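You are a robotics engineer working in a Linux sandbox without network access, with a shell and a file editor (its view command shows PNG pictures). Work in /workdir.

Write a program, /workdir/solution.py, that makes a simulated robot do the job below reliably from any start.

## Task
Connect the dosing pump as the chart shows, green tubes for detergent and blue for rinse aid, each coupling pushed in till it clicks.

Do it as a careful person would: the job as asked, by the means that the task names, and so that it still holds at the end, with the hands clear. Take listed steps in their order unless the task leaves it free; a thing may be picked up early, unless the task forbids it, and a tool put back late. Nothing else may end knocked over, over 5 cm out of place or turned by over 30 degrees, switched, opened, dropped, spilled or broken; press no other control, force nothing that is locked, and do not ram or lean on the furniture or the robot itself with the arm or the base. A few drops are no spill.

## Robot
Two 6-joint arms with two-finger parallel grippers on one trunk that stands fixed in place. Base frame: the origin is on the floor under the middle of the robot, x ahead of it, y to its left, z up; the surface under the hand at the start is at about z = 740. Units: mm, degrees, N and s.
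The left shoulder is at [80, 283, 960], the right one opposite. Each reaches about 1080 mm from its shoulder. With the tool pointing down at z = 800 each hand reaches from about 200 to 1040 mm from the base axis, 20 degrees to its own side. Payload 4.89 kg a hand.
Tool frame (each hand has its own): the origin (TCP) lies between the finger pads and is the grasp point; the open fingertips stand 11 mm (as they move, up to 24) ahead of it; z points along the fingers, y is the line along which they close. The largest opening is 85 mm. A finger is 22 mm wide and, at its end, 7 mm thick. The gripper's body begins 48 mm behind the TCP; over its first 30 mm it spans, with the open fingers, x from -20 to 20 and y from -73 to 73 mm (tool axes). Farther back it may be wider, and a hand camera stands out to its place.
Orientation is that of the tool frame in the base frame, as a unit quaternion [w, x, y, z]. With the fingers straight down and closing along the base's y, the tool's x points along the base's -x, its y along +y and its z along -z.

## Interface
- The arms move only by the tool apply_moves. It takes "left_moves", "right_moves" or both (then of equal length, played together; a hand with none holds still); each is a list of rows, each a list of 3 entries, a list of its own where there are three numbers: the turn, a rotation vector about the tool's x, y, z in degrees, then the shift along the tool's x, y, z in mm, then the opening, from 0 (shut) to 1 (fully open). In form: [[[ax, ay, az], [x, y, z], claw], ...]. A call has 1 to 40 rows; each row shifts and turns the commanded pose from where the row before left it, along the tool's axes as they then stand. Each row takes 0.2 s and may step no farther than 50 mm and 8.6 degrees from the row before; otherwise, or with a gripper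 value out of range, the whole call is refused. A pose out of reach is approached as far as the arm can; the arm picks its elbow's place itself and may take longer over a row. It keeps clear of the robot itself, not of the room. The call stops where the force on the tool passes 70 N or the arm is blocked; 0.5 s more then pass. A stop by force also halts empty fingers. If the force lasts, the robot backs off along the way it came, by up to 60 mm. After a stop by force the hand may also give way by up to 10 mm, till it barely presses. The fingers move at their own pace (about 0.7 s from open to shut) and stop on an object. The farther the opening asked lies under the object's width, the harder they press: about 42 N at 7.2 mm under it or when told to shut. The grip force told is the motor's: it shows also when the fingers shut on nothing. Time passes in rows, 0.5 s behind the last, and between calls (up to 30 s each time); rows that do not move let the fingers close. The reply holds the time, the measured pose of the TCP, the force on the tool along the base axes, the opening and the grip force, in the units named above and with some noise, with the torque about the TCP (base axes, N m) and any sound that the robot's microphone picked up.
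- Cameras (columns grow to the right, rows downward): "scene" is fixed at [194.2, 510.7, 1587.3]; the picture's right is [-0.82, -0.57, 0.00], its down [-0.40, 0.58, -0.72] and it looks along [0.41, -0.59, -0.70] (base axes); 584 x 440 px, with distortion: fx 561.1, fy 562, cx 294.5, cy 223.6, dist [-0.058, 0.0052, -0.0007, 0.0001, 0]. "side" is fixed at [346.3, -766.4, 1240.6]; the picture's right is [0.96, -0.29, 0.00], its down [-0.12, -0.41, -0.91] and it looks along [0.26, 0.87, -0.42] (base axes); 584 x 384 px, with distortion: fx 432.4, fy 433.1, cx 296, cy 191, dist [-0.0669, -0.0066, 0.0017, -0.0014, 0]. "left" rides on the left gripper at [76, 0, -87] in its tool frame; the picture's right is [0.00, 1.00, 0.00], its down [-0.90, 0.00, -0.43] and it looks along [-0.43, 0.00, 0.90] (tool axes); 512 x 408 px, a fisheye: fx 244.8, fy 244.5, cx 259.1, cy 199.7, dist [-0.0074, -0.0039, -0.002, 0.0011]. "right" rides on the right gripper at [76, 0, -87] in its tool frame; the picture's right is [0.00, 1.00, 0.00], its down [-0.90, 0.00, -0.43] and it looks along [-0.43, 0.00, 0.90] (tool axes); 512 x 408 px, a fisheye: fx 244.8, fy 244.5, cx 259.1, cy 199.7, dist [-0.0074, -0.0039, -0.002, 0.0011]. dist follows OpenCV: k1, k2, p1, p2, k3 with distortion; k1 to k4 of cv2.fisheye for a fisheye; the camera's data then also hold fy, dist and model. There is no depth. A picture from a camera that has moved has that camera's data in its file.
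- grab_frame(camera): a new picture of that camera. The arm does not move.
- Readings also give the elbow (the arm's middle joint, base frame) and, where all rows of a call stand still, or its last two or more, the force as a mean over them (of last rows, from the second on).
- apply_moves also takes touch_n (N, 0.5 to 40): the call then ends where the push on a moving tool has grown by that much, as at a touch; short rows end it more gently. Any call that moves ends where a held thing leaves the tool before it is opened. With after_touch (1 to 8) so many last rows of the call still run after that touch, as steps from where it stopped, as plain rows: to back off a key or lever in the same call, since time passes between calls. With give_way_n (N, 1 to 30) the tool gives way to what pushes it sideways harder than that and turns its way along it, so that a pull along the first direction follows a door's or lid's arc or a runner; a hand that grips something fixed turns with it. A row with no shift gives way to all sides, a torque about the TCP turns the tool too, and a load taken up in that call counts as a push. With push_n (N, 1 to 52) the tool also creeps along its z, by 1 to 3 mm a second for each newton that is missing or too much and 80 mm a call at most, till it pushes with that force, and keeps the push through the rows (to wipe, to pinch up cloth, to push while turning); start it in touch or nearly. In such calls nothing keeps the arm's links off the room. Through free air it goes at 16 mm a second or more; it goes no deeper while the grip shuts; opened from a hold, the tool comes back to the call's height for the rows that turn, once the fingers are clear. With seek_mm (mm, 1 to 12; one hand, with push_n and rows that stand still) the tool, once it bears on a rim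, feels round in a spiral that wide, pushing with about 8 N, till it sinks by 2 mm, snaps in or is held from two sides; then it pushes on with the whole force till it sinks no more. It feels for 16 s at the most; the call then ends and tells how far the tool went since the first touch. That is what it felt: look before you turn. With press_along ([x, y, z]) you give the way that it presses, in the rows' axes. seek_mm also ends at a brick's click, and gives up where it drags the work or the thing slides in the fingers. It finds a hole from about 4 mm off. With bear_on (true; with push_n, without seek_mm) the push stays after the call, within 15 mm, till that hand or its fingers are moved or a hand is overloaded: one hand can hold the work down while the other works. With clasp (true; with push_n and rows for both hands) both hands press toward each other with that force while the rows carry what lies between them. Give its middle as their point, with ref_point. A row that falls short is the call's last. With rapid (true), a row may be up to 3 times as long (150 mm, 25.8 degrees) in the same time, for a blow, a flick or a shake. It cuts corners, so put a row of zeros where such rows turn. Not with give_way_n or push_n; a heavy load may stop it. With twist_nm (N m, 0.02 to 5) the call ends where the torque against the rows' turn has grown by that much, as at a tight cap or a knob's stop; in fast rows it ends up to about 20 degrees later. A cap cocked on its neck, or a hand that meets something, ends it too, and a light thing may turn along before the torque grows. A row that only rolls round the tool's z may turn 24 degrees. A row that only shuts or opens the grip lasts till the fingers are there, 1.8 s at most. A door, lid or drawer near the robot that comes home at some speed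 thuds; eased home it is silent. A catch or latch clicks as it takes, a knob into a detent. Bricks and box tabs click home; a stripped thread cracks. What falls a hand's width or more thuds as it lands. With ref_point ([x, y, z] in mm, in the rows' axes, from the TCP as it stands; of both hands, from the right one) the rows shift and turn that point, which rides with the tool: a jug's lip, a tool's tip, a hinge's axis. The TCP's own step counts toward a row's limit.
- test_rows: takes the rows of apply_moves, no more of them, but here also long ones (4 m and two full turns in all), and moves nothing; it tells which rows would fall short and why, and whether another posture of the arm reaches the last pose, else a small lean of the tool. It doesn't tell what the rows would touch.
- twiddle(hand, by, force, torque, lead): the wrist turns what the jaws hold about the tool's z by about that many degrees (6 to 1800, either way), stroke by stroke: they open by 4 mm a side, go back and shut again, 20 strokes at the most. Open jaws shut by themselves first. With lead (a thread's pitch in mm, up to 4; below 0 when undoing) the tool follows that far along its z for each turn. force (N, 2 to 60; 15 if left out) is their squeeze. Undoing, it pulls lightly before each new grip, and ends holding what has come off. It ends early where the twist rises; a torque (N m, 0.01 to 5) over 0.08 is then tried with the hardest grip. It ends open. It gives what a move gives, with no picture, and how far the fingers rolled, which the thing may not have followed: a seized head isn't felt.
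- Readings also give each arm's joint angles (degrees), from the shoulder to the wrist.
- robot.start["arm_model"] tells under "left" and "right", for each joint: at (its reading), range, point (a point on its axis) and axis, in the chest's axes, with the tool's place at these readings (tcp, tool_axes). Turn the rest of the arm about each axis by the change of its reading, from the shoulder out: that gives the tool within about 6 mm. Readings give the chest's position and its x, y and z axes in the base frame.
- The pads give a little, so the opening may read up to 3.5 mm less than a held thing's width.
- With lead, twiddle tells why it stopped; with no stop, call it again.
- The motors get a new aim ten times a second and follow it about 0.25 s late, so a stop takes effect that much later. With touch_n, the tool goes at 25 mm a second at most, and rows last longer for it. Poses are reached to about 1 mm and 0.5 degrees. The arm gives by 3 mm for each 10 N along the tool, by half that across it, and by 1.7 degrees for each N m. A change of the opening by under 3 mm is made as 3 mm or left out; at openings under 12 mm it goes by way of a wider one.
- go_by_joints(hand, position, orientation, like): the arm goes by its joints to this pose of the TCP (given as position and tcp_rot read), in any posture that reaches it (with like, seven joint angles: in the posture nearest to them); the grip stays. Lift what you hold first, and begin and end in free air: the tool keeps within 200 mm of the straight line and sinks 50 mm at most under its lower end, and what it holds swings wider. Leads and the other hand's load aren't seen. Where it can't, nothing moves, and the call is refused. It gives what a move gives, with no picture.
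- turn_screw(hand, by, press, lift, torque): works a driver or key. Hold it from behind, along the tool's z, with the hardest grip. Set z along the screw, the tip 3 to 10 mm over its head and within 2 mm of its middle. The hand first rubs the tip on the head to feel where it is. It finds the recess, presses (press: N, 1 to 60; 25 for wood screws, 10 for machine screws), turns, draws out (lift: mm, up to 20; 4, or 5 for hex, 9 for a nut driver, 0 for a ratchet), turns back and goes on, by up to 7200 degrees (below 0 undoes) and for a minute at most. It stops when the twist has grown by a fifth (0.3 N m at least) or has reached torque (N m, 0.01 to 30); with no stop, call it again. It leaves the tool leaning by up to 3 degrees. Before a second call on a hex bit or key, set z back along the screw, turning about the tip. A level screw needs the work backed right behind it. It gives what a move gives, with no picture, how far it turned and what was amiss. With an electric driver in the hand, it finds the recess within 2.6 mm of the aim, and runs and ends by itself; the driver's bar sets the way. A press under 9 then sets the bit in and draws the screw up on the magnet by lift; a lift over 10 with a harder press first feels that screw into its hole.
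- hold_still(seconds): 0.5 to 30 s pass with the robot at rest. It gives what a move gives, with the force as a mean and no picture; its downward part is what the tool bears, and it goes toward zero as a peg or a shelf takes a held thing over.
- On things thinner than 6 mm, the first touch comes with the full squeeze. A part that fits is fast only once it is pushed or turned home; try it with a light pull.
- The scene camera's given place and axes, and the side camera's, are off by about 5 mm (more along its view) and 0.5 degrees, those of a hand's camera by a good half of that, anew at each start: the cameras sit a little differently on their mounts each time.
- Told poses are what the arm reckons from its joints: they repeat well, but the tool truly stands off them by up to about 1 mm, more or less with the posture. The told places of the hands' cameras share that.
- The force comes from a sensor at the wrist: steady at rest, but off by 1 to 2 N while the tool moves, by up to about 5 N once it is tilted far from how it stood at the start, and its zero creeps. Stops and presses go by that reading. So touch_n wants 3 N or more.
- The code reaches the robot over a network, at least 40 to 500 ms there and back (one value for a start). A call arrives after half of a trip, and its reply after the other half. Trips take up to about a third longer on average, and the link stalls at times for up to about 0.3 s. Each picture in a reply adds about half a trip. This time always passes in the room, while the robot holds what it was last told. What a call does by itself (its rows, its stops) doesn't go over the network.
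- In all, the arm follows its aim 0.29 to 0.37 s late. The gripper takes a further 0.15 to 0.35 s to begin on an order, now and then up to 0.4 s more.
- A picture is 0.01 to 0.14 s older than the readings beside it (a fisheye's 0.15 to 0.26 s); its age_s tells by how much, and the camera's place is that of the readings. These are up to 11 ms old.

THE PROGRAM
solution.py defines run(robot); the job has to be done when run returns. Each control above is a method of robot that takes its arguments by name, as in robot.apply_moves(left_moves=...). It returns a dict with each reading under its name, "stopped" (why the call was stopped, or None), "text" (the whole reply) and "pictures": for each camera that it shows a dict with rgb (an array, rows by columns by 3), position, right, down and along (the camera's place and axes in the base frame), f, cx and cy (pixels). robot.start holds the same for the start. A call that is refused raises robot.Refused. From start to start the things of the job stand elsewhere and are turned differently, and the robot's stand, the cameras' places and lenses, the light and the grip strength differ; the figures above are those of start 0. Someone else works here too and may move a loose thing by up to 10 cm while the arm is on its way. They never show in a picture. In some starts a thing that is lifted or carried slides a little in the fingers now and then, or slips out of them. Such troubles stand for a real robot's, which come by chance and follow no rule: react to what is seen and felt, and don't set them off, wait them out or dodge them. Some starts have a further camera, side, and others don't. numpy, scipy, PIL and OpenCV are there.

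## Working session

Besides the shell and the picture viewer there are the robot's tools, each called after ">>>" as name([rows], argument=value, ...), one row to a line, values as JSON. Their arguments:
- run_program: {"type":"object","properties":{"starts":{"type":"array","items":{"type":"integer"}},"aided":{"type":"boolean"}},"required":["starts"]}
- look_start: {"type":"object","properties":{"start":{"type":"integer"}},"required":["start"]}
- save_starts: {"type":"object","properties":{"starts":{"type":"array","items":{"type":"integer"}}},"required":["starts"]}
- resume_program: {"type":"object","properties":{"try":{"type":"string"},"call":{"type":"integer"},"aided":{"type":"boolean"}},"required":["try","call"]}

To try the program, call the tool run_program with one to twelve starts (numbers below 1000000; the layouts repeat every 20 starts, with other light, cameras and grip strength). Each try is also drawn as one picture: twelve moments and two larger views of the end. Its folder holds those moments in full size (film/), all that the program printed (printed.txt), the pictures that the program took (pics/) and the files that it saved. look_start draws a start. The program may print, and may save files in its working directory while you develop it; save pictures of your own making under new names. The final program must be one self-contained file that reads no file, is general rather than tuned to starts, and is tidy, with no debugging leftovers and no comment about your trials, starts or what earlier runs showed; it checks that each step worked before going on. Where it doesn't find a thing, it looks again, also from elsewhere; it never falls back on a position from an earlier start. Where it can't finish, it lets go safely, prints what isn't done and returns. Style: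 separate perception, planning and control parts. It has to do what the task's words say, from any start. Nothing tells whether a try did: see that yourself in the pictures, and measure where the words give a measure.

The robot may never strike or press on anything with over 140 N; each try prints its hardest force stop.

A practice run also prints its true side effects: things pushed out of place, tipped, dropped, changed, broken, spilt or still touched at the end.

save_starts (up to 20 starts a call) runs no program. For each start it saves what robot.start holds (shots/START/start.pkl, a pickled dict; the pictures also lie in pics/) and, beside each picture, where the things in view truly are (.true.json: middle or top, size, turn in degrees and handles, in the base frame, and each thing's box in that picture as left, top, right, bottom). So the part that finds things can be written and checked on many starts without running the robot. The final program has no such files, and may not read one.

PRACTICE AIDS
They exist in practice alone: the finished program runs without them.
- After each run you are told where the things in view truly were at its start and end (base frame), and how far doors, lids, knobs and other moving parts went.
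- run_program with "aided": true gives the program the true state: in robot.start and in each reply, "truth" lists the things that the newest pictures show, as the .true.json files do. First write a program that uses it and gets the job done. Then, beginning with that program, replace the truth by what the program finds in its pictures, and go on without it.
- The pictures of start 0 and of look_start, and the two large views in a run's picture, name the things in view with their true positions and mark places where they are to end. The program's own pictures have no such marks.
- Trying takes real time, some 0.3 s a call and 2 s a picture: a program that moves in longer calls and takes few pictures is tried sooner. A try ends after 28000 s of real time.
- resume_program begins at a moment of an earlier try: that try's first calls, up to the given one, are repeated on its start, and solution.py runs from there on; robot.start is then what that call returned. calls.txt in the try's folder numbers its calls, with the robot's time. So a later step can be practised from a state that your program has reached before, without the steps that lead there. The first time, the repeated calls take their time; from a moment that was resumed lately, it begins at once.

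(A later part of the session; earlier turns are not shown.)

>>> run_program(starts=[0,11,9,5], aided=true)

```text
start 0: the program ran to its end; ended at 219 s after 96 calls; force stops 0; side effects: blue tube b is still touched; picture: runs/011_start0/film.png
truly, at the start (base frame, mm): green dosing tube middle [613.0, 172.0, 744.0]; green coupling middle [558.0, 55.0, 748.0], turned -179.0 degrees; green coupling middle [609.0, 43.0, 748.0], turned -130.0 degrees; green dosing tube middle [638.0, 283.0, 745.0]; green coupling middle [601.0, 172.0, 748.0], turned -3.0 degrees; green coupling middle [648.0, 150.0, 748.0], turned -44.0 degrees; blue dosing tube middle [545.0, -279.0, 744.0]; blue coupling middle [464.0, -178.0, 748.0], turned -134.0 degrees; blue coupling middle [510.0, -154.0, 748.0], turned -119.0 degrees; blue dosing tube middle [591.0, -160.0, 744.0]; blue coupling middle [513.0, -56.0, 748.0], turned -136.0 degrees; blue coupling middle [561.0, -34.0, 748.0], turned -121.0 degrees; detergent box middle [706.0, 389.0, 825.0], turned -74.0 degrees; rinse aid box middle [711.0, -305.0, 825.0], turned -86.0 degrees
truly, at the end (base frame, mm): green dosing tube middle [613.0, 172.0, 744.0]; green coupling middle [559.0, 55.0, 748.0], turned -19.0 degrees; green coupling middle [609.0, 43.0, 748.0], turned -136.0 degrees; green dosing tube middle [638.0, 283.0, 745.0]; green coupling middle [601.0, 172.0, 748.0], turned -2.0 degrees; green coupling middle [648.0, 150.0, 748.0], turned -44.0 degrees; blue dosing tube middle [492.0, -150.0, 752.0]; blue coupling middle [483.0, 13.0, 748.0], turned 174.0 degrees; blue coupling middle [660.0, -172.0, 778.0], turned 156.0 degrees; blue dosing tube middle [494.0, 297.0, 744.0];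 blue coupling middle [581.0, 197.0, 753.0], turned 151.0 degrees; blue coupling middle [494.0, 160.0, 748.0], turned 43.0 degrees; rinse aid box middle [711.0, -305.0, 825.0], turned -86.0 degrees; tube chart middle [982.0, -69.0, 873.0], turned -91.0 degrees; steel baffle middle [665.0, -534.0, 749.0], turned -90.0 degrees; steel baffle middle [665.0, -596.0, 749.0], turned -90.0 degrees

start 11: the program ran to its end; ended at 41 s after 24 calls; force stops 0; side effects: none; picture: runs/011_start11/film.png
truly, at the start (base frame, mm): green dosing tube middle [464.0, 284.0, 744.0]; green coupling middle [416.0, 164.0, 748.0], turned -177.0 degrees; green coupling middle [467.0, 155.0, 748.0], turned -139.0 degrees; green dosing tube middle [553.0, 375.0, 744.0]; green coupling middle [530.0, 250.0, 748.0], turned -147.0 degrees; green coupling middle [582.0, 247.0, 748.0], turned -56.0 degrees; blue dosing tube middle [389.0, -185.0, 744.0]; blue coupling middle [386.0, -55.0, 748.0], turned -173.0 degrees; blue coupling middle [437.0, -64.0, 748.0], turned -156.0 degrees; blue dosing tube middle [591.0, -81.0, 744.0]; blue coupling middle [521.0, 21.0, 748.0], turned -109.0 degrees; blue coupling middle [565.0, 49.0, 748.0], turned -106.0 degrees; detergent box middle [640.0, 395.0, 825.0], turned -99.0 degrees; rinse aid box middle [657.0, -261.0, 825.0], turned -84.0 degrees
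truly, at the end (base frame, mm): green dosing tube middle [464.0, 284.0, 744.0]; green coupling middle [416.0, 164.0, 748.0], turned 180.0 degrees; green coupling middle [467.0, 155.0, 748.0], turned -128.0 degrees; green dosing tube middle [553.0, 375.0, 744.0]; green coupling middle [530.0, 250.0, 748.0], turned -100.0 degrees; green coupling middle [582.0, 247.0, 748.0], turned -52.0 degrees; blue dosing tube middle [389.0, -185.0, 744.0]; blue coupling middle [386.0, -55.0, 748.0], turned -173.0 degrees; blue coupling middle [437.0, -64.0, 748.0], turned -156.0 degrees; blue dosing tube middle [471.0, 356.0, 746.0]; blue coupling middle [555.0, 245.0, 750.0], turned -13.0 degrees; blue coupling middle [414.0, 226.0, 748.0], turned 168.0 degrees; detergent box middle [640.0, 395.0, 825.0], turned -99.0 degrees; tube chart middle [908.0, 65.0, 873.0], turned -98.0 degrees
                                                                                                 ~~~~~~~~^^
  File "solution.py", line 970, in let_go
    arm.travel(arm.pose.at_height(CLEAR_Z), 0)
    ~~~~~~~~~~^^^^^^^^^^^^^^^^^^^^^^^^^^^^^^^^
  File "solution.py", line 741, in travel
    raise Setback(f"the {self.side} arm finds no clear way")
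<run_path>.Setback: the right arm finds no clear way

start 9: the program ran to its end; ended at 21 s after 16 calls; force stops 0; side effects: none; picture: runs/011_start9/film.png
truly, at the start (base frame, mm): green dosing tube middle [326.0, 54.0, 744.0]; green coupling middle [334.0, -76.0, 748.0], turned -162.0 degrees; green coupling middle [384.0, -63.0, 748.0], turned -42.0 degrees; green dosing tube middle [503.0, 248.0, 744.0]; green coupling middle [454.0, 128.0, 748.0], turned -177.0 degrees; green coupling middle [505.0, 118.0, 748.0], turned -139.0 degrees; blue dosing tube middle [430.0, -324.0, 744.0]; blue coupling middle [344.0, -227.0, 748.0], turned -130.0 degrees; blue coupling middle [389.0, -201.0, 748.0], turned -110.0 degrees; blue dosing tube middle [545.0, -345.0, 753.0]; blue coupling middle [485.0, -244.0, 748.0], turned 19.0 degrees; blue coupling middle [528.0, -214.0, 749.0], turned -56.0 degrees; detergent box middle [630.0, 239.0, 825.0], turned -96.0 degrees; rinse aid box middle [639.0, -389.0, 825.0], turned -94.0 degrees; tube chart middle [824.0, -71.0, 873.0], turned -89.0 degrees
truly, at the end (base frame, mm): green dosing tube middle [326.0, 54.0, 744.0]; green coupling middle [334.0, -76.0, 748.0], turned -162.0 degrees; green coupling middle [384.0, -63.0, 748.0], turned -42.0 degrees; green dosing tube middle [503.0, 248.0, 744.0]; green coupling middle [454.0, 128.0, 748.0], turned -177.0 degrees; green coupling middle [505.0, 118.0, 748.0], turned -139.0 degrees; blue dosing tube middle [430.0, -324.0, 744.0]; blue coupling middle [344.0, -227.0, 748.0], turned -130.0 degrees; blue coupling middle [389.0, -201.0, 748.0], turned -110.0 degrees; blue dosing tube middle [545.0, -345.0, 753.0]; blue coupling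 middle [485.0, -244.0, 748.0], turned 19.0 degrees; blue coupling middle [528.0, -214.0, 749.0], turned -56.0 degrees; rinse aid box middle [639.0, -389.0, 825.0], turned -94.0 degrees; tube chart middle [824.0, -71.0, 873.0], turned -89.0 degrees; steel baffle middle [565.0, -634.0, 749.0], turned -90.0 degrees
^^^^^^^^^^^^^^^^^^^^^^^^
  File "solution.py", line 894, in pick
    self.approach(Pose.holding(replace(coupling, pitch=0)).moved(height * UP), crossing)
    ~~~~~~~~~~~~~^^^^^^^^^^^^^^^^^^^^^^^^^^^^^^^^^^^^^^^^^^^^^^^^^^^^^^^^^^^^^^^^^^^^^^^
  File "solution.py", line 879, in approach
    raise Setback(f"the {arm.side} arm finds no clear way")
<run_path>.Setback: the right arm finds no clear way

start 5: the program ran to its end; ended at 38 s after 23 calls; force stops 0; side effects: blue tube a is still touched; picture: runs/011_start5/film.png
truly, at the start (base frame, mm): green dosing tube middle [600.0, 302.0, 744.0]; green coupling middle [555.0, 181.0, 748.0], turned -176.0 degrees; green coupling middle [606.0, 173.0, 748.0], turned -138.0 degrees; green dosing tube middle [717.0, 255.0, 744.0]; green coupling middle [661.0, 146.0, 748.0], turned 174.0 degrees; green coupling middle [707.0, 122.0, 748.0], turned -93.0 degrees; blue dosing tube middle [519.0, -105.0, 744.0]; blue coupling middle [571.0, 14.0, 748.0], turned 141.0 degrees; blue coupling middle [614.0, -17.0, 748.0], turned 151.0 degrees; blue dosing tube middle [628.0, -267.0, 744.0]; blue coupling middle [646.0, -139.0, 748.0], turned 180.0 degrees; blue coupling middle [695.0, -157.0, 748.0], turned -166.0 degrees; rinse aid box middle [813.0, -328.0, 825.0], turned -104.0 degrees; detergent box middle [811.0, 366.0, 825.0], turned -90.0 degrees; steel baffle middle [765.0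, -534.0, 749.0], turned -90.0 degrees
truly, at the end (base frame, mm): green dosing tube middle [600.0, 302.0, 744.0]; green coupling middle [555.0, 181.0, 748.0], turned 177.0 degrees; green coupling middle [606.0, 173.0, 748.0], turned -138.0 degrees; green dosing tube middle [717.0, 255.0, 744.0]; green coupling middle [661.0, 146.0, 748.0], turned 174.0 degrees; green coupling middle [707.0, 122.0, 748.0], turned -93.0 degrees; blue dosing tube middle [519.0, -105.0, 744.0]; blue coupling middle [571.0, 14.0, 748.0], turned 141.0 degrees; blue coupling middle [614.0, -17.0, 748.0], turned 151.0 degrees; blue dosing tube middle [587.0, 303.0, 765.0]; blue coupling middle [685.0, 206.0, 811.0], turned -122.0 degrees; blue coupling middle [536.0, 165.0, 748.0], turned 173.0 degrees; detergent box middle [811.0, 366.0, 825.0], turned -90.0 degrees
0),step=25);arm.go(hold(-120,150,420,0),step=25);arm.go(hold(-100,190,250,-30),hold(-100,170,60,-60),step=25);L.let_go()
                                                                                  ~~~~~~^^^^^^^^^^^^^^^^^^^^^^^^^^^^^^^^^^^^^^^^^^^^^^^^^^^^^^
  File "solution.py", line 729, in go
    raise Setback(f"the {self.side} arm fell short")
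<run_path>.Setback: the right arm fell short
```

```bash
cd /workdir; for d in runs/011_*; do echo == $d; grep -E "\] R |Setback|Error" $d/log.txt | cut -c1-120; done
```

```text
== runs/011_start0
[11] R hang 420 free [-215.   -9.   50.] 49 -71 minx -260 15.6
[12] R hang 350 free [-266.   87.   14.] 84 -67 minx -286 15.6
[13] R hang 300 free [-296.   34.  -56.] 112 -76 minx -293 15.6
[14] R hang 250 free [-292.   43.  -88.] 90 -77 minx -295 15.6
[15] R hang 200 free [-291.   47. -149.] 90 -78 minx -296 15.6
[16] R hang 150 free [-204.   18. -201.] 26 -63 minx -291 15.6
[17] R lay -60 0 0 free [-157.  164.    8.] 62 0 minx -261 15.6
[18] R lay -60 0 45 free [-283.    9. -202.] 63 -84 minx -289 15.6
[19] R lay -60 100 0 free [-221.  198.    8.] 83 0 minx -271 15.6
[20] R lay -60 100 45 free [-123.  154.    8.] 49 0 minx -261 15.6
[21] R lay -60 200 0 free [-143.  232.    8.] 65 0 minx -254 15.6
[22] R lay -60 200 45 free [-162.  188.    8.] 63 0 minx -263 15.6
[23] R lay -130 0 0 free [-145.  200.    8.] 59 0 minx -264 15.6
[24] R lay -130 0 45 free [-172.  169.    8.] 65 0 minx -264 15.6
[25] R lay -130 100 0 free [-201.  199.    8.] 75 0 minx -267 15.6
[26] R lay -130 100 45 free [-191.  164.    8.] 72 0 minx -262 15.6
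[27] R lay -130 200 0 free [-186.  235.    8.] 75 0 minx -264 15.6
[28] R lay -130 200 45 free [-200.  196.    8.] 75 0 minx -266 15.6
== runs/011_start11
    raise Setback(f"the {self.side} arm finds no clear way")
<run_path>.Setback: the right arm finds no clear way
== runs/011_start5
    raise Setback(f"the {self.side} arm fell short")
<run_path>.Setback: the right arm fell short
== runs/011_start9
    raise Setback(f"the {arm.side} arm finds no clear way")
<run_path>.Setback: the right arm finds no clear way
```

```bash
cd /workdir && ls -la . src dev && wc -l src/*.py && cat src/p0_head.py src/p1_view.py
```

```text
.:
total 88
drwxr-xr-x  9 agent agent  4096 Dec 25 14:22 .
drwxr-xr-x 22 root  root   4096 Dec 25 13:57 ..
drwxr-xr-x  2 agent agent  4096 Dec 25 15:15 dev
drwxr-xr-x  2 agent agent  4096 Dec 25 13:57 pics
drwxr-xr-x 35 agent agent  4096 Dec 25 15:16 runs
drwxr-xr-x 22 agent agent  4096 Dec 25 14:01 shots
-rw-r--r--  1 agent agent 50053 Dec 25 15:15 solution.py
drwxr-xr-x  2 agent agent  4096 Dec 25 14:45 src
drwxr-xr-x  3 agent agent  4096 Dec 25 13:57 start0
drwxr-xr-x  2 agent agent  4096 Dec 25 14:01 view

dev:
total 100
drwxr-xr-x 2 agent agent 4096 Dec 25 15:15 .
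drwxr-xr-x 9 agent agent 4096 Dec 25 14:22 ..
-rw-r--r-- 1 agent agent  821 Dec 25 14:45 aid.py
-rw-r--r-- 1 agent agent 1450 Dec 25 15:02 aid2.py
-rw-r--r-- 1 agent agent 2851 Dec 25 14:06 base.py
-rw-r--r-- 1 agent agent 2835 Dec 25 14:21 cam.py
-rw-r--r-- 1 agent agent 2636 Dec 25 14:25 cpl.py
-rw-r--r-- 1 agent agent 1148 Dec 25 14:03 e1.py
-rw-r--r-- 1 agent agent 1992 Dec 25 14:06 e2.py
-rw-r--r-- 1 agent agent 1209 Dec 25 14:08 e3.py
-rw-r--r-- 1 agent agent 1471 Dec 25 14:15 e4.py
-rw-r--r-- 1 agent agent 1140 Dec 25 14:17 e5.py
-rw-r--r-- 1 agent agent  477 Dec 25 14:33 e6.py
-rw-r--r-- 1 agent agent  588 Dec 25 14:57 e7.py
-rw-r--r-- 1 agent agent 1847 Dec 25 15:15 e8.py
-rw-r--r-- 1 agent agent 2076 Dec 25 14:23 geo.py
-rw-r--r-- 1 agent agent 2672 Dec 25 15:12 lib.py
-rw-r--r-- 1 agent agent  802 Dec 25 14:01 mont.py
-rw-r--r-- 1 agent agent 1737 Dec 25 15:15 rec.py
-rw-r--r-- 1 agent agent  649 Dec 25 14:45 snaps.py
-rw-r--r-- 1 agent agent  385 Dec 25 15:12 sv.py
-rw-r--r-- 1 agent agent  854 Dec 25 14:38 t1.py
-rw-r--r-- 1 agent agent 1289 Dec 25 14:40 t2.py
-rw-r--r-- 1 agent agent  531 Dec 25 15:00 t3.py
-rw-r--r-- 1 agent agent  454 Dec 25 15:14 t4.py

src:
total 64
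drwxr-xr-x 2 agent agent  4096 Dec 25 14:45 .
drwxr-xr-x 9 agent agent  4096 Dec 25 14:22 ..
-rw-r--r-- 1 agent agent  2188 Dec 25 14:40 p0_head.py
-rw-r--r-- 1 agent agent  9859 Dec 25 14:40 p1_view.py
-rw-r--r-- 1 agent agent  5536 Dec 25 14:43 p2_row.py
-rw-r--r-- 1 agent agent  2644 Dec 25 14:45 p3_tubes.py
-rw-r--r-- 1 agent agent  8139 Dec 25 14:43 p4_plan.py
-rw-r--r-- 1 agent agent  4599 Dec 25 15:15 p5_ctrl.py
-rw-r--r-- 1 agent agent 11233 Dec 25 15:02 p6_job.py
   75 src/p0_head.py
  212 src/p1_view.py
  122 src/p2_row.py
   60 src/p3_tubes.py
  178 src/p4_plan.py
  113 src/p5_ctrl.py
  238 src/p6_job.py
  998 total
"""Connects the dosing pump: each box to its pump's IN, each OUT to its injector.

Parts: geometry, perception (hand cameras only), planning, control, and the job.
Units are mm, degrees and N, in the base frame unless a name says otherwise.
"""
import itertools
import math
from dataclasses import dataclass, field, replace

import cv2
import numpy as np
from scipy import ndimage
from scipy.spatial import cKDTree
from scipy.spatial.transform import Rotation

TABLE_Z = 740.0
FORWARD, LEFT, UP = np.eye(3)


# ----------------------------------------------------------------------------
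# Geometry
# ----------------------------------------------------------------------------

def unit(v):
    v = np.asarray(v, float)
    return v / (np.linalg.norm(v, axis=-1, keepdims=True) + 1e-12)


def wrap(degrees):
    return (degrees + 180.0) % 360.0 - 180.0


def level(heading):
    """The level unit vector with this heading."""
    return np.array([math.cos(math.radians(heading)), math.sin(math.radians(heading)), 0.0])


def heading_of(v):
    return math.degrees(math.atan2(v[1], v[0]))


def axes(heading, pitch=0.0):
    """Columns forward, left and up for headings and pitches (nose up is positive)."""
    h, p = np.broadcast_arrays(np.radians(heading), np.radians(pitch))
    ch, sh, cp, sp = np.cos(h), np.sin(h), np.cos(p), np.sin(p)
    rows = [[ch * cp, -sh, -ch * sp], [sh * cp, ch, -sh * sp], [sp, 0 * h, cp]]
    return np.stack([np.stack(row, -1) for row in rows], -2)


@dataclass
class Frame:
    """The place of a thing: its origin and the way that its x axis points."""
    origin: np.ndarray
    heading: float = 0.0
    pitch: float = 0.0

    @property
    def axes(self):
        return axes(self.heading, self.pitch)

    @property
    def forward(self):
        return self.axes[:, 0]

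    def at(self, *point):
        return self.to_base(np.array(point, float))

    def to_base(self, points):
        return np.asarray(points, float) @ self.axes.T + self.origin

    def to_local(self, points):
        return (np.asarray(points, float) - self.origin) @ self.axes

    def shifted(self, *point):
        return Frame(self.at(*point), self.heading, self.pitch)


# ----------------------------------------------------------------------------
# Perception: pictures, and fitting outlines to them
# ----------------------------------------------------------------------------

class View:
    """One fisheye picture, with the camera's place and axes in some frame."""

    def __init__(self, picture, position, rotation):
        self.picture = picture
        self.position = np.asarray(position, float)
        self.rotation = rotation
        self.focal = np.array([picture["f"], picture.get("fy", picture["f"])])
        self.centre = np.array([picture["cx"], picture["cy"]])
        self.dist = np.asarray(picture["dist"], float)
        self.channels = {}

    def _stretch(self, angle):
        k, a = self.dist, angle * angle
        return 1 + a * (k[0] + a * (k[1] + a * (k[2] + a * k[3])))

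    def project(self, points):
        q = (np.asarray(points, float) - self.position) @ self.rotation
        radius = np.hypot(q[..., 0], q[..., 1]) + 1e-9
        angle = np.arctan2(radius, q[..., 2])
        scale = angle * self._stretch(angle) / radius
        return q[..., :2] * scale[..., None] * self.focal + self.centre

    def ray(self, pixels):
        m = (np.asarray(pixels, float) - self.centre) / self.focal
        radius = np.linalg.norm(m, axis=-1, keepdims=True) + 1e-9
        angle = radius
        for _ in range(5):
            angle = radius / self._stretch(angle)
        return np.concatenate([m / radius * np.sin(angle), np.cos(angle)], -1) @ self.rotation.T

    def channel(self, name):
        """'light' and 'dark' are log brightness; 'green' and 'blue' are 0 on anything grey
        and about 1 on a well lit tube; 'green hue' and 'blue hue' are so in shadow too."""
        if not self.channels:
            rgb = np.asarray(self.picture["rgb"], np.float32)
            high, low = rgb.max(2), rgb.min(2)
            grey = (high - low < 0.3 * high) & (high < 250) & (high > 0.6 * np.percentile(high, 75))
            white = np.median(rgb[grey], axis=0)
            cast = np.median(rgb[grey] / rgb[grey].mean(1, keepdims=True), axis=0)
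            r, g, b = np.moveaxis(rgb / (cast * white.mean()), 2, 0).astype(np.float32)
            mean = (r + g + b) / 3
            green, blue = g - np.maximum(r, b), b - (r + g) / 2
            self.channels = {"light": np.log(mean + 0.08), "dark": -np.log(mean + 0.08),
                             "plain": mean, "shade": -mean,
                             "green": green / 0.3, "blue": blue / 0.45,
                             "green hue": green / (mean + 0.08) / 0.65,
                             "blue hue": blue / (mean + 0.08) / 0.85}
        return self.channels[name]

    def sample(self, name, pixels):
        pixels = np.asarray(pixels, float)
        flat = pixels.reshape(-1, 2)
        values = ndimage.map_coordinates(self.channel(name), [flat[:, 1], flat[:, 0]], order=1,
                                         mode="nearest")
        return values.reshape(pixels.shape[:-1])


@dataclass
class Outline:
    """Points on edges of a thing, in its own frame, where a channel falls off outward."""
    channel: str
    points: np.ndarray
    tangents: np.ndarray
    outward: np.ndarray
    weight: float = 1.0


def segment(channel, start, end, outward, count=8, weight=1.0):
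    points = np.linspace(start, end, count)
    tangents = np.tile(unit(np.subtract(end, start)), (count, 1))
    return Outline(channel, points, tangents, np.tile(unit(outward), (count, 1)), weight)


def arc(channel, centre, first, second, radius, span=(0, 360), count=20, weight=1.0):
    angle = np.radians(np.linspace(*span, 2 * count + 1)[1::2])[:, None]
    outward = np.cos(angle) * first + np.sin(angle) * second
    tangents = np.cos(angle) * second - np.sin(angle) * first
    return Outline(channel, centre + radius * outward, tangents, outward, weight)


def edge_contrasts(view, outline, frame, origins, rotations, reach):
    """The fall of the channel across each point of an outline, for many poses near a frame."""
    points = frame.to_base(outline.points)
    pixels = view.project(points)
    along = unit(view.project(points + 0.1 * outline.tangents @ frame.axes.T) - pixels)
    normals = np.column_stack([along[:, 1], -along[:, 0]])
    out = view.project(points + 0.1 * outline.outward @ frame.axes.T) - pixels
    normals *= np.sign(np.sum(normals * out, 1, keepdims=True))
    pixels = view.project(outline.points @ rotations.transpose(0, 2, 1) + origins[:, None])
    steps = np.array([0.4, 1.0])[:, None, None, None] * reach * normals
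    inside = view.sample(outline.channel, pixels - steps)
    return np.mean(inside - view.sample(outline.channel, pixels + steps), 0)


def contrast(view, outlines, frame, reach=2.0):
    """The mean fall across each outline with the thing at this frame."""
    return np.array([edge_contrasts(view, outline, frame, frame.origin[None], frame.axes[None],
                                    reach).mean() for outline in outlines])


def search(score_of, start, spread, rounds, samples):
    """The frame near start with the best score, by a cross-entropy search.

    spread is the doubt about start: forward, left, up, heading and pitch.
    """
    random = np.random.default_rng(0)
    frame, spread = start, np.asarray(spread, float)
    mean, cover = np.zeros(5), np.eye(5)
    for turn in range(rounds):
        tries = random.multivariate_normal(mean, cover, samples)
        tries[0] = mean
        moves = tries * spread
        rotations = axes(start.heading + moves[:, 3], start.pitch + moves[:, 4])
        score = score_of(start.to_base(moves[:, :3]), rotations, frame, turn)
        score = score - 0.002 * abs(score.max()) * np.sum(tries ** 2, 1)
        best = tries[np.argsort(-score)[:samples // 8]]
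        cover = 0.15 * cover + 0.85 * (best - mean).T @ (best - mean) / len(best) + 1e-9 * np.eye(5)
        mean = best.mean(0)
        move = mean * spread
        frame = Frame(start.to_base(move[:3]), start.heading + move[3], start.pitch + move[4])
    return frame


def fit(views, outlines_of, start, spread, reach=5.0, rounds=14, samples=200):
    """Moves a frame till the thing's outlines lie on the pictures' edges."""
    def score_of(origins, rotations, frame, turn):
        width = max(1.6, reach * 0.78 ** turn)
        return sum(outline.weight
                   * edge_contrasts(view, outline, frame, origins, rotations, width).sum(1)
                   for view in views for outline in outlines_of(view, frame))

    return search(score_of, start, spread, rounds, samples)


def finger_outlines(view=None, frame=None):
    """The edges of the open fingertips that stand against the background, in the tool frame."""
    outlines = []
    for side in (1, -1):
        y = 42.6 * side
        outlines += [segment("shade", (9, y, 9), (-7, y, 9), (0, -side, 1), 12),
                     segment("shade", (-11, y, 5), (-11, y, -22), (-1, -side, 0), 16),
                     segment("shade", (11, y + side, 9), (11, y + 6 * side, 9), (1, 0, 1), 12)]
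    return outlines


def camera_offset(picture, position, rotation):
    """How far a hand camera truly sits from its told place (tool frame), by the open fingers."""
    view = View(picture, position, rotation)
    frame = fit([view], finger_outlines, Frame(np.zeros(3)), (3, 3, 3, 0, 0), reach=9, rounds=18)
    return -frame.origin, contrast(view, finger_outlines(), frame).min()


@dataclass
class Patch:
    """A level region of a thing, in its own frame, where a channel is high (or low)."""
    channel: str
    height: float
    covers: object
    weight: float


class Plan:
    """A rectangle of the room seen from above, as a grid in some frame."""

    def __init__(self, frame, x_range, y_range, step):
        self.frame, self.step = frame, step
        self.corner = np.array([x_range[0], y_range[0]], float)
        self.grid = np.stack(np.meshgrid(np.arange(*x_range, step), np.arange(*y_range, step),
                                         indexing="ij"), -1)

    def place(self, cells, z):
        flat = self.corner + self.step * np.asarray(cells, float)
        points = self.frame.to_base(np.concatenate([flat, 0 * flat[..., :1]], -1))
        points[..., 2] = z
        return points

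    def cell(self, points):
        return (self.frame.to_local(points)[..., :2] - self.corner) / self.step

    def map(self, view, channel, z):
        points = self.place((self.grid - self.corner) / self.step, z)
        return view.sample(channel, view.project(points)).astype(np.float32)

    def match(self, views, patches, z, headings, size):
        """How well a thing's patches fit at each heading and cell, with its origin at height z."""
        maps = {key: np.mean([self.map(view, key[0], z + key[1]) for view in views], 0)
                for key in {(patch.channel, patch.height) for patch in patches}}
        ticks = self.step * np.arange(-(size // self.step), size // self.step + 1)
        offsets = np.stack(np.meshgrid(ticks, ticks, [0], indexing="ij"), -1)[:, :, 0]
        scores = []
        for heading in headings:
            x, y, _ = np.moveaxis(offsets @ axes(heading - self.frame.heading), -1, 0)
            kernels = dict.fromkeys(maps, 0.0)
            for patch in patches:
                inside = patch.covers(x, y)
                kernels[patch.channel, patch.height] += patch.weight * inside / inside.sum()
            scores.append(sum(cv2.filter2D(maps[key], -1, kernel.astype(np.float32))
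                              for key, kernel in kernels.items()))
        return np.array(scores)


def band(x_range, y_range):
    """The region between these limits of x and of the distance from the x axis."""
    return lambda x, y: ((x_range[0] <= x) & (x <= x_range[1])
                         & (y_range[0] <= abs(y)) & (abs(y) <= y_range[1]))
```

```bash
cd /workdir && cat src/p2_row.py src/p3_tubes.py
```

```text
# ----------------------------------------------------------------------------
# Perception: the pump, the injectors and the boxes
# ----------------------------------------------------------------------------
# A port's frame lies in its mouth and points into it. The pump's frame lies likewise in the
# middle of its front, and a box's frame is that of its port.

COLOURS = {"green": 1, "blue": -1}
PORT_HEIGHT = 40.0
HEAD_SPACING, PORT_SPACING, INJECTOR_SPACING = 116.0, 52.0, 400.0
BOX_LOW, BOX_HIGH = np.array([0.0, -55.0, -40.0]), np.array([110.0, 55.0, 130.0])
BOX_PRINT_LINE = 57.0


def pump_patches():
    patches = []
    for colour, side in COLOURS.items():
        def ring(inner, outer, middle=side * HEAD_SPACING / 2):
            return lambda x, y: abs(np.hypot(x - 60, y - middle) - (inner + outer) / 2) <= (
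                outer - inner) / 2

        def strip(near, far, middle=side * HEAD_SPACING / 2):
            return lambda x, y: band((near, far), (0, 38))(x, y - middle)

        hue = colour + " hue"
        patches += [Patch(hue, 53, ring(27, 34), 1.0), Patch(hue, 53, ring(0, 20), -1.0),
                    Patch(hue, 33, strip(10, 21), 1.0), Patch(hue, 33, strip(-2, 5), -1.0)]
    return patches


def spot_pump(views):
    """The pump's rough frame from far pictures, by its heads and name plates; None if unseen."""
    plan = Plan(Frame(np.zeros(3)), (350, 1050), (-450, 450), 3.0)
    headings = np.arange(-30, 31, 3)
    z = TABLE_Z + PORT_HEIGHT
    scores = plan.match(views, pump_patches(), z, headings, 130)
    turn, *cell = np.unravel_index(scores.argmax(), scores.shape)
    return Frame(plan.place(cell, z), headings[turn]) if scores.max() > 0.9 else None


def hole_outline(y=0.0, radius=4.7):
    return arc("dark", y * LEFT, LEFT, UP, radius, count=16)


def label_outlines(channel, y, z, half_width, half_height):
    outlines = []
    for side in (1, -1):
        row, column = z + side * half_height, y + side * half_width
        outlines += [segment(channel, (0, y - 0.9 * half_width, row),
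                             (0, y + 0.9 * half_width, row), side * UP, 5),
                     segment(channel, (0, column, z - 0.8 * half_height),
                             (0, column, z + 0.8 * half_height), side * LEFT, 3)]
    return outlines


def pump_port_places(colour):
    return [COLOURS[colour] * HEAD_SPACING / 2 + side * PORT_SPACING / 2 for side in (1, -1)]


def pump_outlines(view=None, frame=None):
    return [outline for colour in COLOURS for y in pump_port_places(colour)
            for outline in [hole_outline(y), *label_outlines(colour, y, 22, 14.5, 7)]]


def injector_outlines(view=None, frame=None):
    return [hole_outline(radius=4.2), *label_outlines("light", 0, 21.5, 21, 7)]


def measure(views, outlines_of, guess, spread):
    """A thing's frame from near pictures; None if its outlines don't show there."""
    frame = fit(views, outlines_of, guess, spread, reach=7, rounds=20, samples=300)
    seen = max(contrast(view, outlines_of(view, frame), frame).mean() for view in views)
    return frame if seen > 0.25 else None


def reads_out(views, port):
    """How much the label over a pump's port looks like the longer word, OUT, rather than IN."""
    y, z = np.meshgrid(np.linspace(8.5, 12, 8), np.linspace(18.5, 25.5, 8))
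    flanks = np.stack([0 * y, y, z], -1)
    flanks = port.to_base([flanks, flanks * [1, -1, 1]])
    return np.median([view.sample("plain", view.project(flanks)).mean() for view in views])


def box_hits(origins, rotations, eye, rays):
    """For many poses of a box: which rays meet its coloured faces, and which its white front."""
    start = np.einsum("pi,pij->jp", eye - origins, rotations)[..., None].astype(np.float32)
    way = rotations.transpose(2, 0, 1).astype(np.float32) @ rays.T + np.float32(1e-9)
    first, second = ((np.float32(limit)[:, None, None] - start) / way
                     for limit in (BOX_LOW, BOX_HIGH))
    entry = np.minimum(first, second)
    distance = entry.max(0)
    hit = distance < np.maximum(first, second).min(0)
    white = (entry[0] == distance) & (start[2] + distance * way[2] < BOX_PRINT_LINE)
    return hit & ~white, hit & white


def spot_box(views, colour, guess, spread):
    """A box's frame by the shape of its coloured faces; None if it isn't there."""
    sights = []
    for view in views:
        rows, columns = view.channel("plain").shape
        pixels = np.mgrid[2:columns:4, 2:rows:4].reshape(2, -1).T
        rays = view.ray(pixels)
        tinted = np.clip(2.5 * view.sample(colour + " hue", pixels), 0, 1)
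        to_box = guess.at(55, 0, 45) - view.position
        near = np.linalg.norm(np.cross(rays, to_box), axis=1) < 120 + 2.5 * max(spread[:2])
        keep = near & (rays @ to_box > 0) & ((tinted > 0.5) | (view.sample("plain", pixels) > 0.45))
        sights.append((view.position, rays[keep].astype(np.float32), 2 * tinted[keep] - 1))

    def agreement(origins, rotations):
        gain, count = 0, 0
        for eye, rays, tinted in sights:
            coloured, white = box_hits(origins, rotations, eye, rays)
            gain = gain + coloured @ tinted - white @ np.maximum(tinted, 0)
            count = count + coloured.sum(1)
        return gain, count

    frame = search(lambda origins, rotations, *_: agreement(origins, rotations)[0], guess, spread,
                   rounds=14, samples=160)
    gain, count = agreement(frame.origin[None], frame.axes[None])
    return frame if count[0] > 100 and gain[0] > 0.65 * count[0] else None


# ----------------------------------------------------------------------------
# Perception: the tubes and their couplings
# ----------------------------------------------------------------------------
# A coupling's frame lies in the front of its barrel and points to its tip, so a coupling that
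# is pushed home has the frame of its port.

TIP_LENGTH, BARREL_RADIUS = 14.0, 8.0


@dataclass
class End:
    """One end of a tube: its coupling, and the port that this sits in, if any."""
    frame: Frame
    port: str = None


@dataclass
class Tube:
    ends: list
    path: np.ndarray


def coupling_outlines(colour, view, frame):
    """The barrel's sides, front and rear shoulders, as this view sees them."""
    eye = frame.to_local(view.position)
    near = unit(eye * [0, 1, 1])
    across = np.cross(near, FORWARD)
    graze = BARREL_RADIUS / np.linalg.norm(eye[1:])
    outlines = []
    for side in (across, -across):
        rim = BARREL_RADIUS * (side + graze * near)
        outlines.append(segment(colour, rim - 2 * FORWARD, rim - 21 * FORWARD, side))
    if eye[0] < 0:
        front = [arc(colour, -0.3 * FORWARD, near, across, 7.7, (-70, 70), 9)]
    else:
        front = [arc(colour, 0 * FORWARD, -near, side, 7.5, (42, 75), 2) for side in (across, -across)]
        front.append(arc(colour, 0 * FORWARD, near, across, 4.5, (-50, 50), 5))
    outlines.append(Outline(colour, np.vstack([part.points for part in front]),
                            np.vstack([part.tangents for part in front]), np.tile(FORWARD, (9, 1))))
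    sight = unit(eye + 24 * FORWARD)
    back = unit(np.cross(np.cross(sight, -FORWARD), sight))
    turn = np.radians([25, 40, 55])[:, None]
    outward = np.vstack([np.cos(turn) * side + np.sin(turn) * back for side in (across, -across)])
    rims = np.stack([x * FORWARD + radius * unit(outward * [0, 1, 1])
                     for x, radius in ((-22.5, 8), (-24.5, 6.8), (-26, 5))])
    shoulders = rims[np.argmax(np.sum(rims * outward, 2), 0), np.arange(6)]
    return outlines + [Outline(colour, shoulders, np.cross(outward, sight), outward)]


def measure_coupling(views, colour, guess, spread):
    """A coupling's frame near a guess; None if its outline doesn't show there."""
    def outlines_of(view, frame):
        return coupling_outlines(colour, view, frame)

    frame = fit(views, outlines_of, guess, spread, reach=7, rounds=18)
    seen = contrast(views[-1], outlines_of(views[-1], frame), frame)
    print('   fit', guess.to_local(frame.origin).round(1), round(wrap(frame.heading-guess.heading),1), round(frame.pitch,1), seen.round(2))
    return frame if seen.mean() > 0.2 else None
```

```bash
cd /workdir && cat src/p4_plan.py src/p5_ctrl.py
```

```text
# ----------------------------------------------------------------------------
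# Planning: poses, reach and clearance
# ----------------------------------------------------------------------------

GRASP_TILT = 28.0
GRASP_BEHIND_FRONT = 15.0
GRASP_REACH = 20.5
CAMERA_PLACE = np.array([76.0, 0.0, -86.7])
CAMERA_AXES = np.array([[0.0, -0.9027, -0.4303], [1.0, 0.0, 0.0], [0.0, -0.4303, 0.9027]])
FULL_OPENING = 85.0
LINK_RADIUS = 60.0


@dataclass
class Pose:
    """A tool's TCP, the heading that it leans toward, and its lean from straight down.
    The fingers close across that heading, and the camera is behind them."""
    position: np.ndarray
    heading: float = 0.0
    tilt: float = 0.0

    @classmethod
    def of(cls, position, rotation):
        heading = wrap(heading_of(rotation[:, 1]) - 90.0)
        tilt = math.atan2(rotation[:, 2] @ level(heading), -rotation[2, 2])
        return cls(position, heading, math.degrees(tilt))

    @classmethod
    def looking_from(cls, eye, heading, tilt):
        pose = cls(eye, heading, tilt)
        return pose.moved(-pose.rotation @ CAMERA_PLACE)

    @classmethod
    def holding(cls, coupling):
        """The pose that has a coupling's barrel between the fingertips."""
        pose = cls(coupling.at(-GRASP_BEHIND_FRONT, 0, 0), wrap(coupling.heading),
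                   GRASP_TILT + coupling.pitch)
        return pose.moved(-GRASP_REACH * pose.rotation[:, 2])

    @property
    def rotation(self):
        forward, left, up = axes(self.heading, self.tilt).T
        return np.column_stack([-forward, left, -up])

    def moved(self, shift):
        return Pose(self.position + shift, self.heading, self.tilt)

    def at_height(self, z):
        return self.moved((z - self.position[2]) * UP)

    def toward(self, other, step, turn):
        """The poses on the straight way to another, at most step and turn apart."""
        shift, swing, lean = (other.position - self.position, other.heading - self.heading,
                              other.tilt - self.tilt)
        count = math.ceil(max(np.linalg.norm(shift) / step, math.hypot(swing, lean) / turn, 1))
        return [Pose(self.position + t * shift, self.heading + t * swing, self.tilt + t * lean)
                for t in np.arange(1, count + 1) / count]


class Kinematics:
    """One arm's joints, from the robot's own model of them."""

    def __init__(self, start, side):
        model = start["arm_model"][side]
        self.real = np.linalg.norm(model["axis"], axis=1) > 0.5
        chest = np.array(start["chest axes"])
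        self.rest, self.limits = np.array(model["at"])[self.real], np.array(model["range"])[self.real]
        self.points = np.array(model["point"])[self.real] @ chest + start["chest position"]
        self.axes = unit(np.array(model["axis"])[self.real] @ chest)
        self.tcp = np.array(model["tcp"]) @ chest + start["chest position"]
        self.tool = (np.array(model["tool_axes"]) @ chest).T

    def forward(self, joints):
        """The TCP, the tool's axes, and each joint's point and axis."""
        turns = Rotation.from_rotvec(self.axes * np.radians(joints - self.rest)[:, None]).as_matrix()
        rotation, shift, points, directions = np.eye(3), np.zeros(3), [], []
        for point, axis, turn in zip(self.points, self.axes, turns):
            points.append(rotation @ point + shift)
            directions.append(rotation @ axis)
            rotation = rotation @ turn
            shift = points[-1] - rotation @ point
        return (rotation @ self.tcp + shift, rotation @ self.tool, np.array(points),
                np.array(directions))

    def solve(self, pose, joints):
        """The joints near the given ones that reach a pose, and their points; None if none do."""
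        for _ in range(12):
            tcp, tool, points, directions = self.forward(joints)
            turn = Rotation.from_matrix(pose.rotation @ tool.T).as_rotvec()
            error = np.concatenate([pose.position - tcp, 300 * turn])
            if np.linalg.norm(error) < 1.0:
                spare = np.minimum(joints - self.limits[:, 0], self.limits[:, 1] - joints)
                return (joints, points) if spare.min() > 4 else None
            jacobian = np.hstack([np.cross(directions, tcp - points), 300 * directions]).T
            change = np.linalg.solve(jacobian.T @ jacobian + 100 * np.eye(6), jacobian.T @ error)
            joints = joints + np.clip(np.degrees(change), -20, 20)
        return None


@dataclass
class Block:
    """A box-shaped obstacle, by its limits in some frame."""
    frame: Frame
    low: tuple
    high: tuple

    def distance(self, points):
        local = self.frame.to_local(points)
        outside = np.maximum(self.low - local, local - self.high)
        return np.linalg.norm(np.maximum(outside, 0), axis=-1) + np.minimum(outside.max(-1), 0)


def fixtures(pump):
    """What stands fixed round the pump: itself, the injectors, the rail and chart behind them,
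    and the wall at the bench's left end."""
    injectors = [Block(pump.shifted(0, side * INJECTOR_SPACING / 2, 0), (0, -24, -40), (114, 24, 33))
                 for side in (1, -1)]
    return [Block(pump, (0, -113, -40), (114, 113, 34)), Block(pump, (24, -94, 0), (96, 94, 56)),
            *injectors, Block(pump, (112, -520, -40), (135, 520, 20)),
            Block(pump, (125, -270, -40), (330, 270, 240)),
            Block(pump, (-900, 655, -800), (600, 800, 1200))]


def hand_points(opening):
    """Points on the hand's surface, in the tool frame."""
    half = opening / 2
    parts = [((-11, 11), half + 8, (-12, 23)), ((-18, 18), half + 28, (-48, -12)),
             ((-20, 20), 62 + opening / 8, (-97, -48)), ((-55, -30), 18, (-118, -80)),
             ((35, 98), 15, (-115, -79)), ((-42, 42), 42, (-200, -97)), ((-55, 55), 55, (-300, -200))]
    points = []
    for x, y, z in parts:
        ticks = [np.linspace(low, high, 2 + int((high - low) / 14)) for low, high in (x, (-y, y), z)]
        grid = np.stack(np.meshgrid(*ticks, indexing="ij"), -1)
        shell = np.ones(grid.shape[:3], bool)
        shell[1:-1, 1:-1, 1:-1] = False
        points.append(grid[shell])
    return np.vstack(points)


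class Planner:
    """Tells which ways an arm can take among the obstacles."""

    def __init__(self, kinematics):
        self.kinematics = kinematics
        self.obstacles = []

    def clearance(self, pose, opening):
        points = hand_points(opening) @ pose.rotation.T + pose.position
        return min((block.distance(points).min() for block in self.obstacles), default=np.inf)

    def joints_after(self, joints, poses, opening, margin):
        """The joints at the end of a way through these poses; None if it is barred."""
        for start, end in zip(poses, poses[1:]):
            for pose in start.toward(end, 25, 10):
                solution = self.kinematics.solve(pose, joints)
                if solution is None or self.clearance(pose, opening) < margin:
                    return None
                joints, points = solution
                links = np.linspace(points[2:5], points[3:6], 8).reshape(-1, 3)
                if any(block.distance(links).min() < LINK_RADIUS + 10 for block in self.obstacles):
                    return None
        return joints

    def route(self, joints, start, goal, opening, height):
        """Up, across and down, no lower than this height: the poses and the last joints, or None."""
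        margin = min(10, self.clearance(start, opening) - 1, self.clearance(goal, opening) - 1)
        lowest = max(height, min(start.position[2], goal.position[2]))
        for z in (lowest, lowest + 50, lowest + 120, lowest + 200):
            rise, fall = (pose.at_height(max(z, pose.position[2])) for pose in (start, goal))
            middles = [[], [replace(rise, position=fall.position)], [replace(fall, position=rise.position)]]
            for middle in middles:
                poses = [start, rise, *middle, fall, goal]
                end = self.joints_after(joints, poses, opening, margin)
                if end is not None:
                    return poses[1:], end
        return None


# ----------------------------------------------------------------------------
# Control
# ----------------------------------------------------------------------------

GIVE_PER_NEWTON = 0.33


class Setback(Exception):
    """A step didn't work; the job looks again and goes on from what it sees."""


class Arm:
    """One arm with its gripper and camera."""

    def __init__(self, robot, side, readings):
        self.robot, self.side, self.readings = robot, side, readings
        self.planner = Planner(Kinematics(robot.start, side))
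        self.opening = FULL_OPENING
        self.camera_place = CAMERA_PLACE
        self.heard = ""

    def read(self, name):
        return np.array(self.readings[f"{self.side}_{name}"], float)

    @property
    def rotation(self):
        return Rotation.from_quat(np.roll(self.read("tcp_rot"), -1)).as_matrix()

    @property
    def pose(self):
        return Pose.of(self.read("position"), self.rotation)

    @property
    def joints(self):
        return self.read("joint angles")[self.planner.kinematics.real]

    @property
    def width(self):
        return float(self.read("gripper_width"))

    def look(self):
        reply = self.robot.grab_frame(camera=self.side)
        self.readings.update(reply)
        picture = reply["pictures"][self.side]
        u, _, vt = np.linalg.svd(np.column_stack([picture[k] for k in ("right", "down", "along")]))
        tool = u @ vt @ CAMERA_AXES.T
        return View(picture, self.read("position") + tool @ self.camera_place, u @ vt)

    def play(self, rows, **options):
        """Runs rows; tells why they were stopped, if they were."""
        for first in range(0, len(rows), 40):
            reply = self.robot.apply_moves(**{self.side + "_moves": rows[first:first + 40]}, **options)
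            self.readings.update(reply)
            self.heard += "".join(line for line in reply["text"].splitlines() if "heard" in line)
            if reply["stopped"]:
                return reply["stopped"]
        return None

    def follow(self, poses, step=45.0, turn=8.0, **options):
        """Goes straight from pose to pose; tells why it was stopped, if it was."""
        rows, last, rotation = [], self.pose, self.rotation
        for goal in poses:
            if rows and np.allclose(goal.position, last.position) and np.allclose(goal.rotation, rotation):
                continue
            for pose in last.toward(goal, step, turn):
                swing = Rotation.from_matrix(rotation.T @ pose.rotation).as_rotvec(degrees=True)
                rows.append([swing.tolist(), ((pose.position - last.position) @ rotation).tolist(),
                             self.opening / FULL_OPENING])
                last, rotation = pose, pose.rotation
        return self.play(rows, **options)

    def go(self, *poses, **options):
        """Goes through free air."""
        for way in (poses, poses[-1:]):
            stopped = self.follow(way, **options)
            if stopped:
                raise Setback(f"the {self.side} arm was stopped: {stopped}")
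            if np.linalg.norm(self.pose.position - poses[-1].position) < 4:
                return
        raise Setback(f"the {self.side} arm fell short")

    def settle(self, pose):
        """Makes up for what the last move missed; small moves overshoot, so only in part."""
        miss = pose.position - self.pose.position
        if np.linalg.norm(miss) > 0.7:
            self.go(pose.moved(-0.4 * unit(miss)))

    def travel(self, goal, height, **options):
        """Goes round the obstacles, crossing no lower than this height."""
        route = self.planner.route(self.joints, self.pose, goal, self.width, height)
        if route is None:
            raise Setback(f"the {self.side} arm finds no clear way")
        self.go(*route[0], **options)

    def still_rows(self, count):
        return [[[0, 0, 0], [0, 0, 0], self.opening / FULL_OPENING]] * count

    def grip(self, opening):
        self.opening = opening
        self.play(self.still_rows(1))

    def push(self, direction, force, rows, **options):
        return self.play(self.still_rows(rows), push_n=force,
                         press_along=(direction @ self.rotation).tolist(), **options)

    def ease_off(self, direction):
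        """Takes back what the arm has given under a push, so that it won't spring on when freed."""
        load = -self.read("ft_force") @ direction
        if load > 3:
            back = -GIVE_PER_NEWTON * (load - 1) * direction @ self.rotation
            self.play([[[0, 0, 0], back.tolist(), self.opening / FULL_OPENING]])
```

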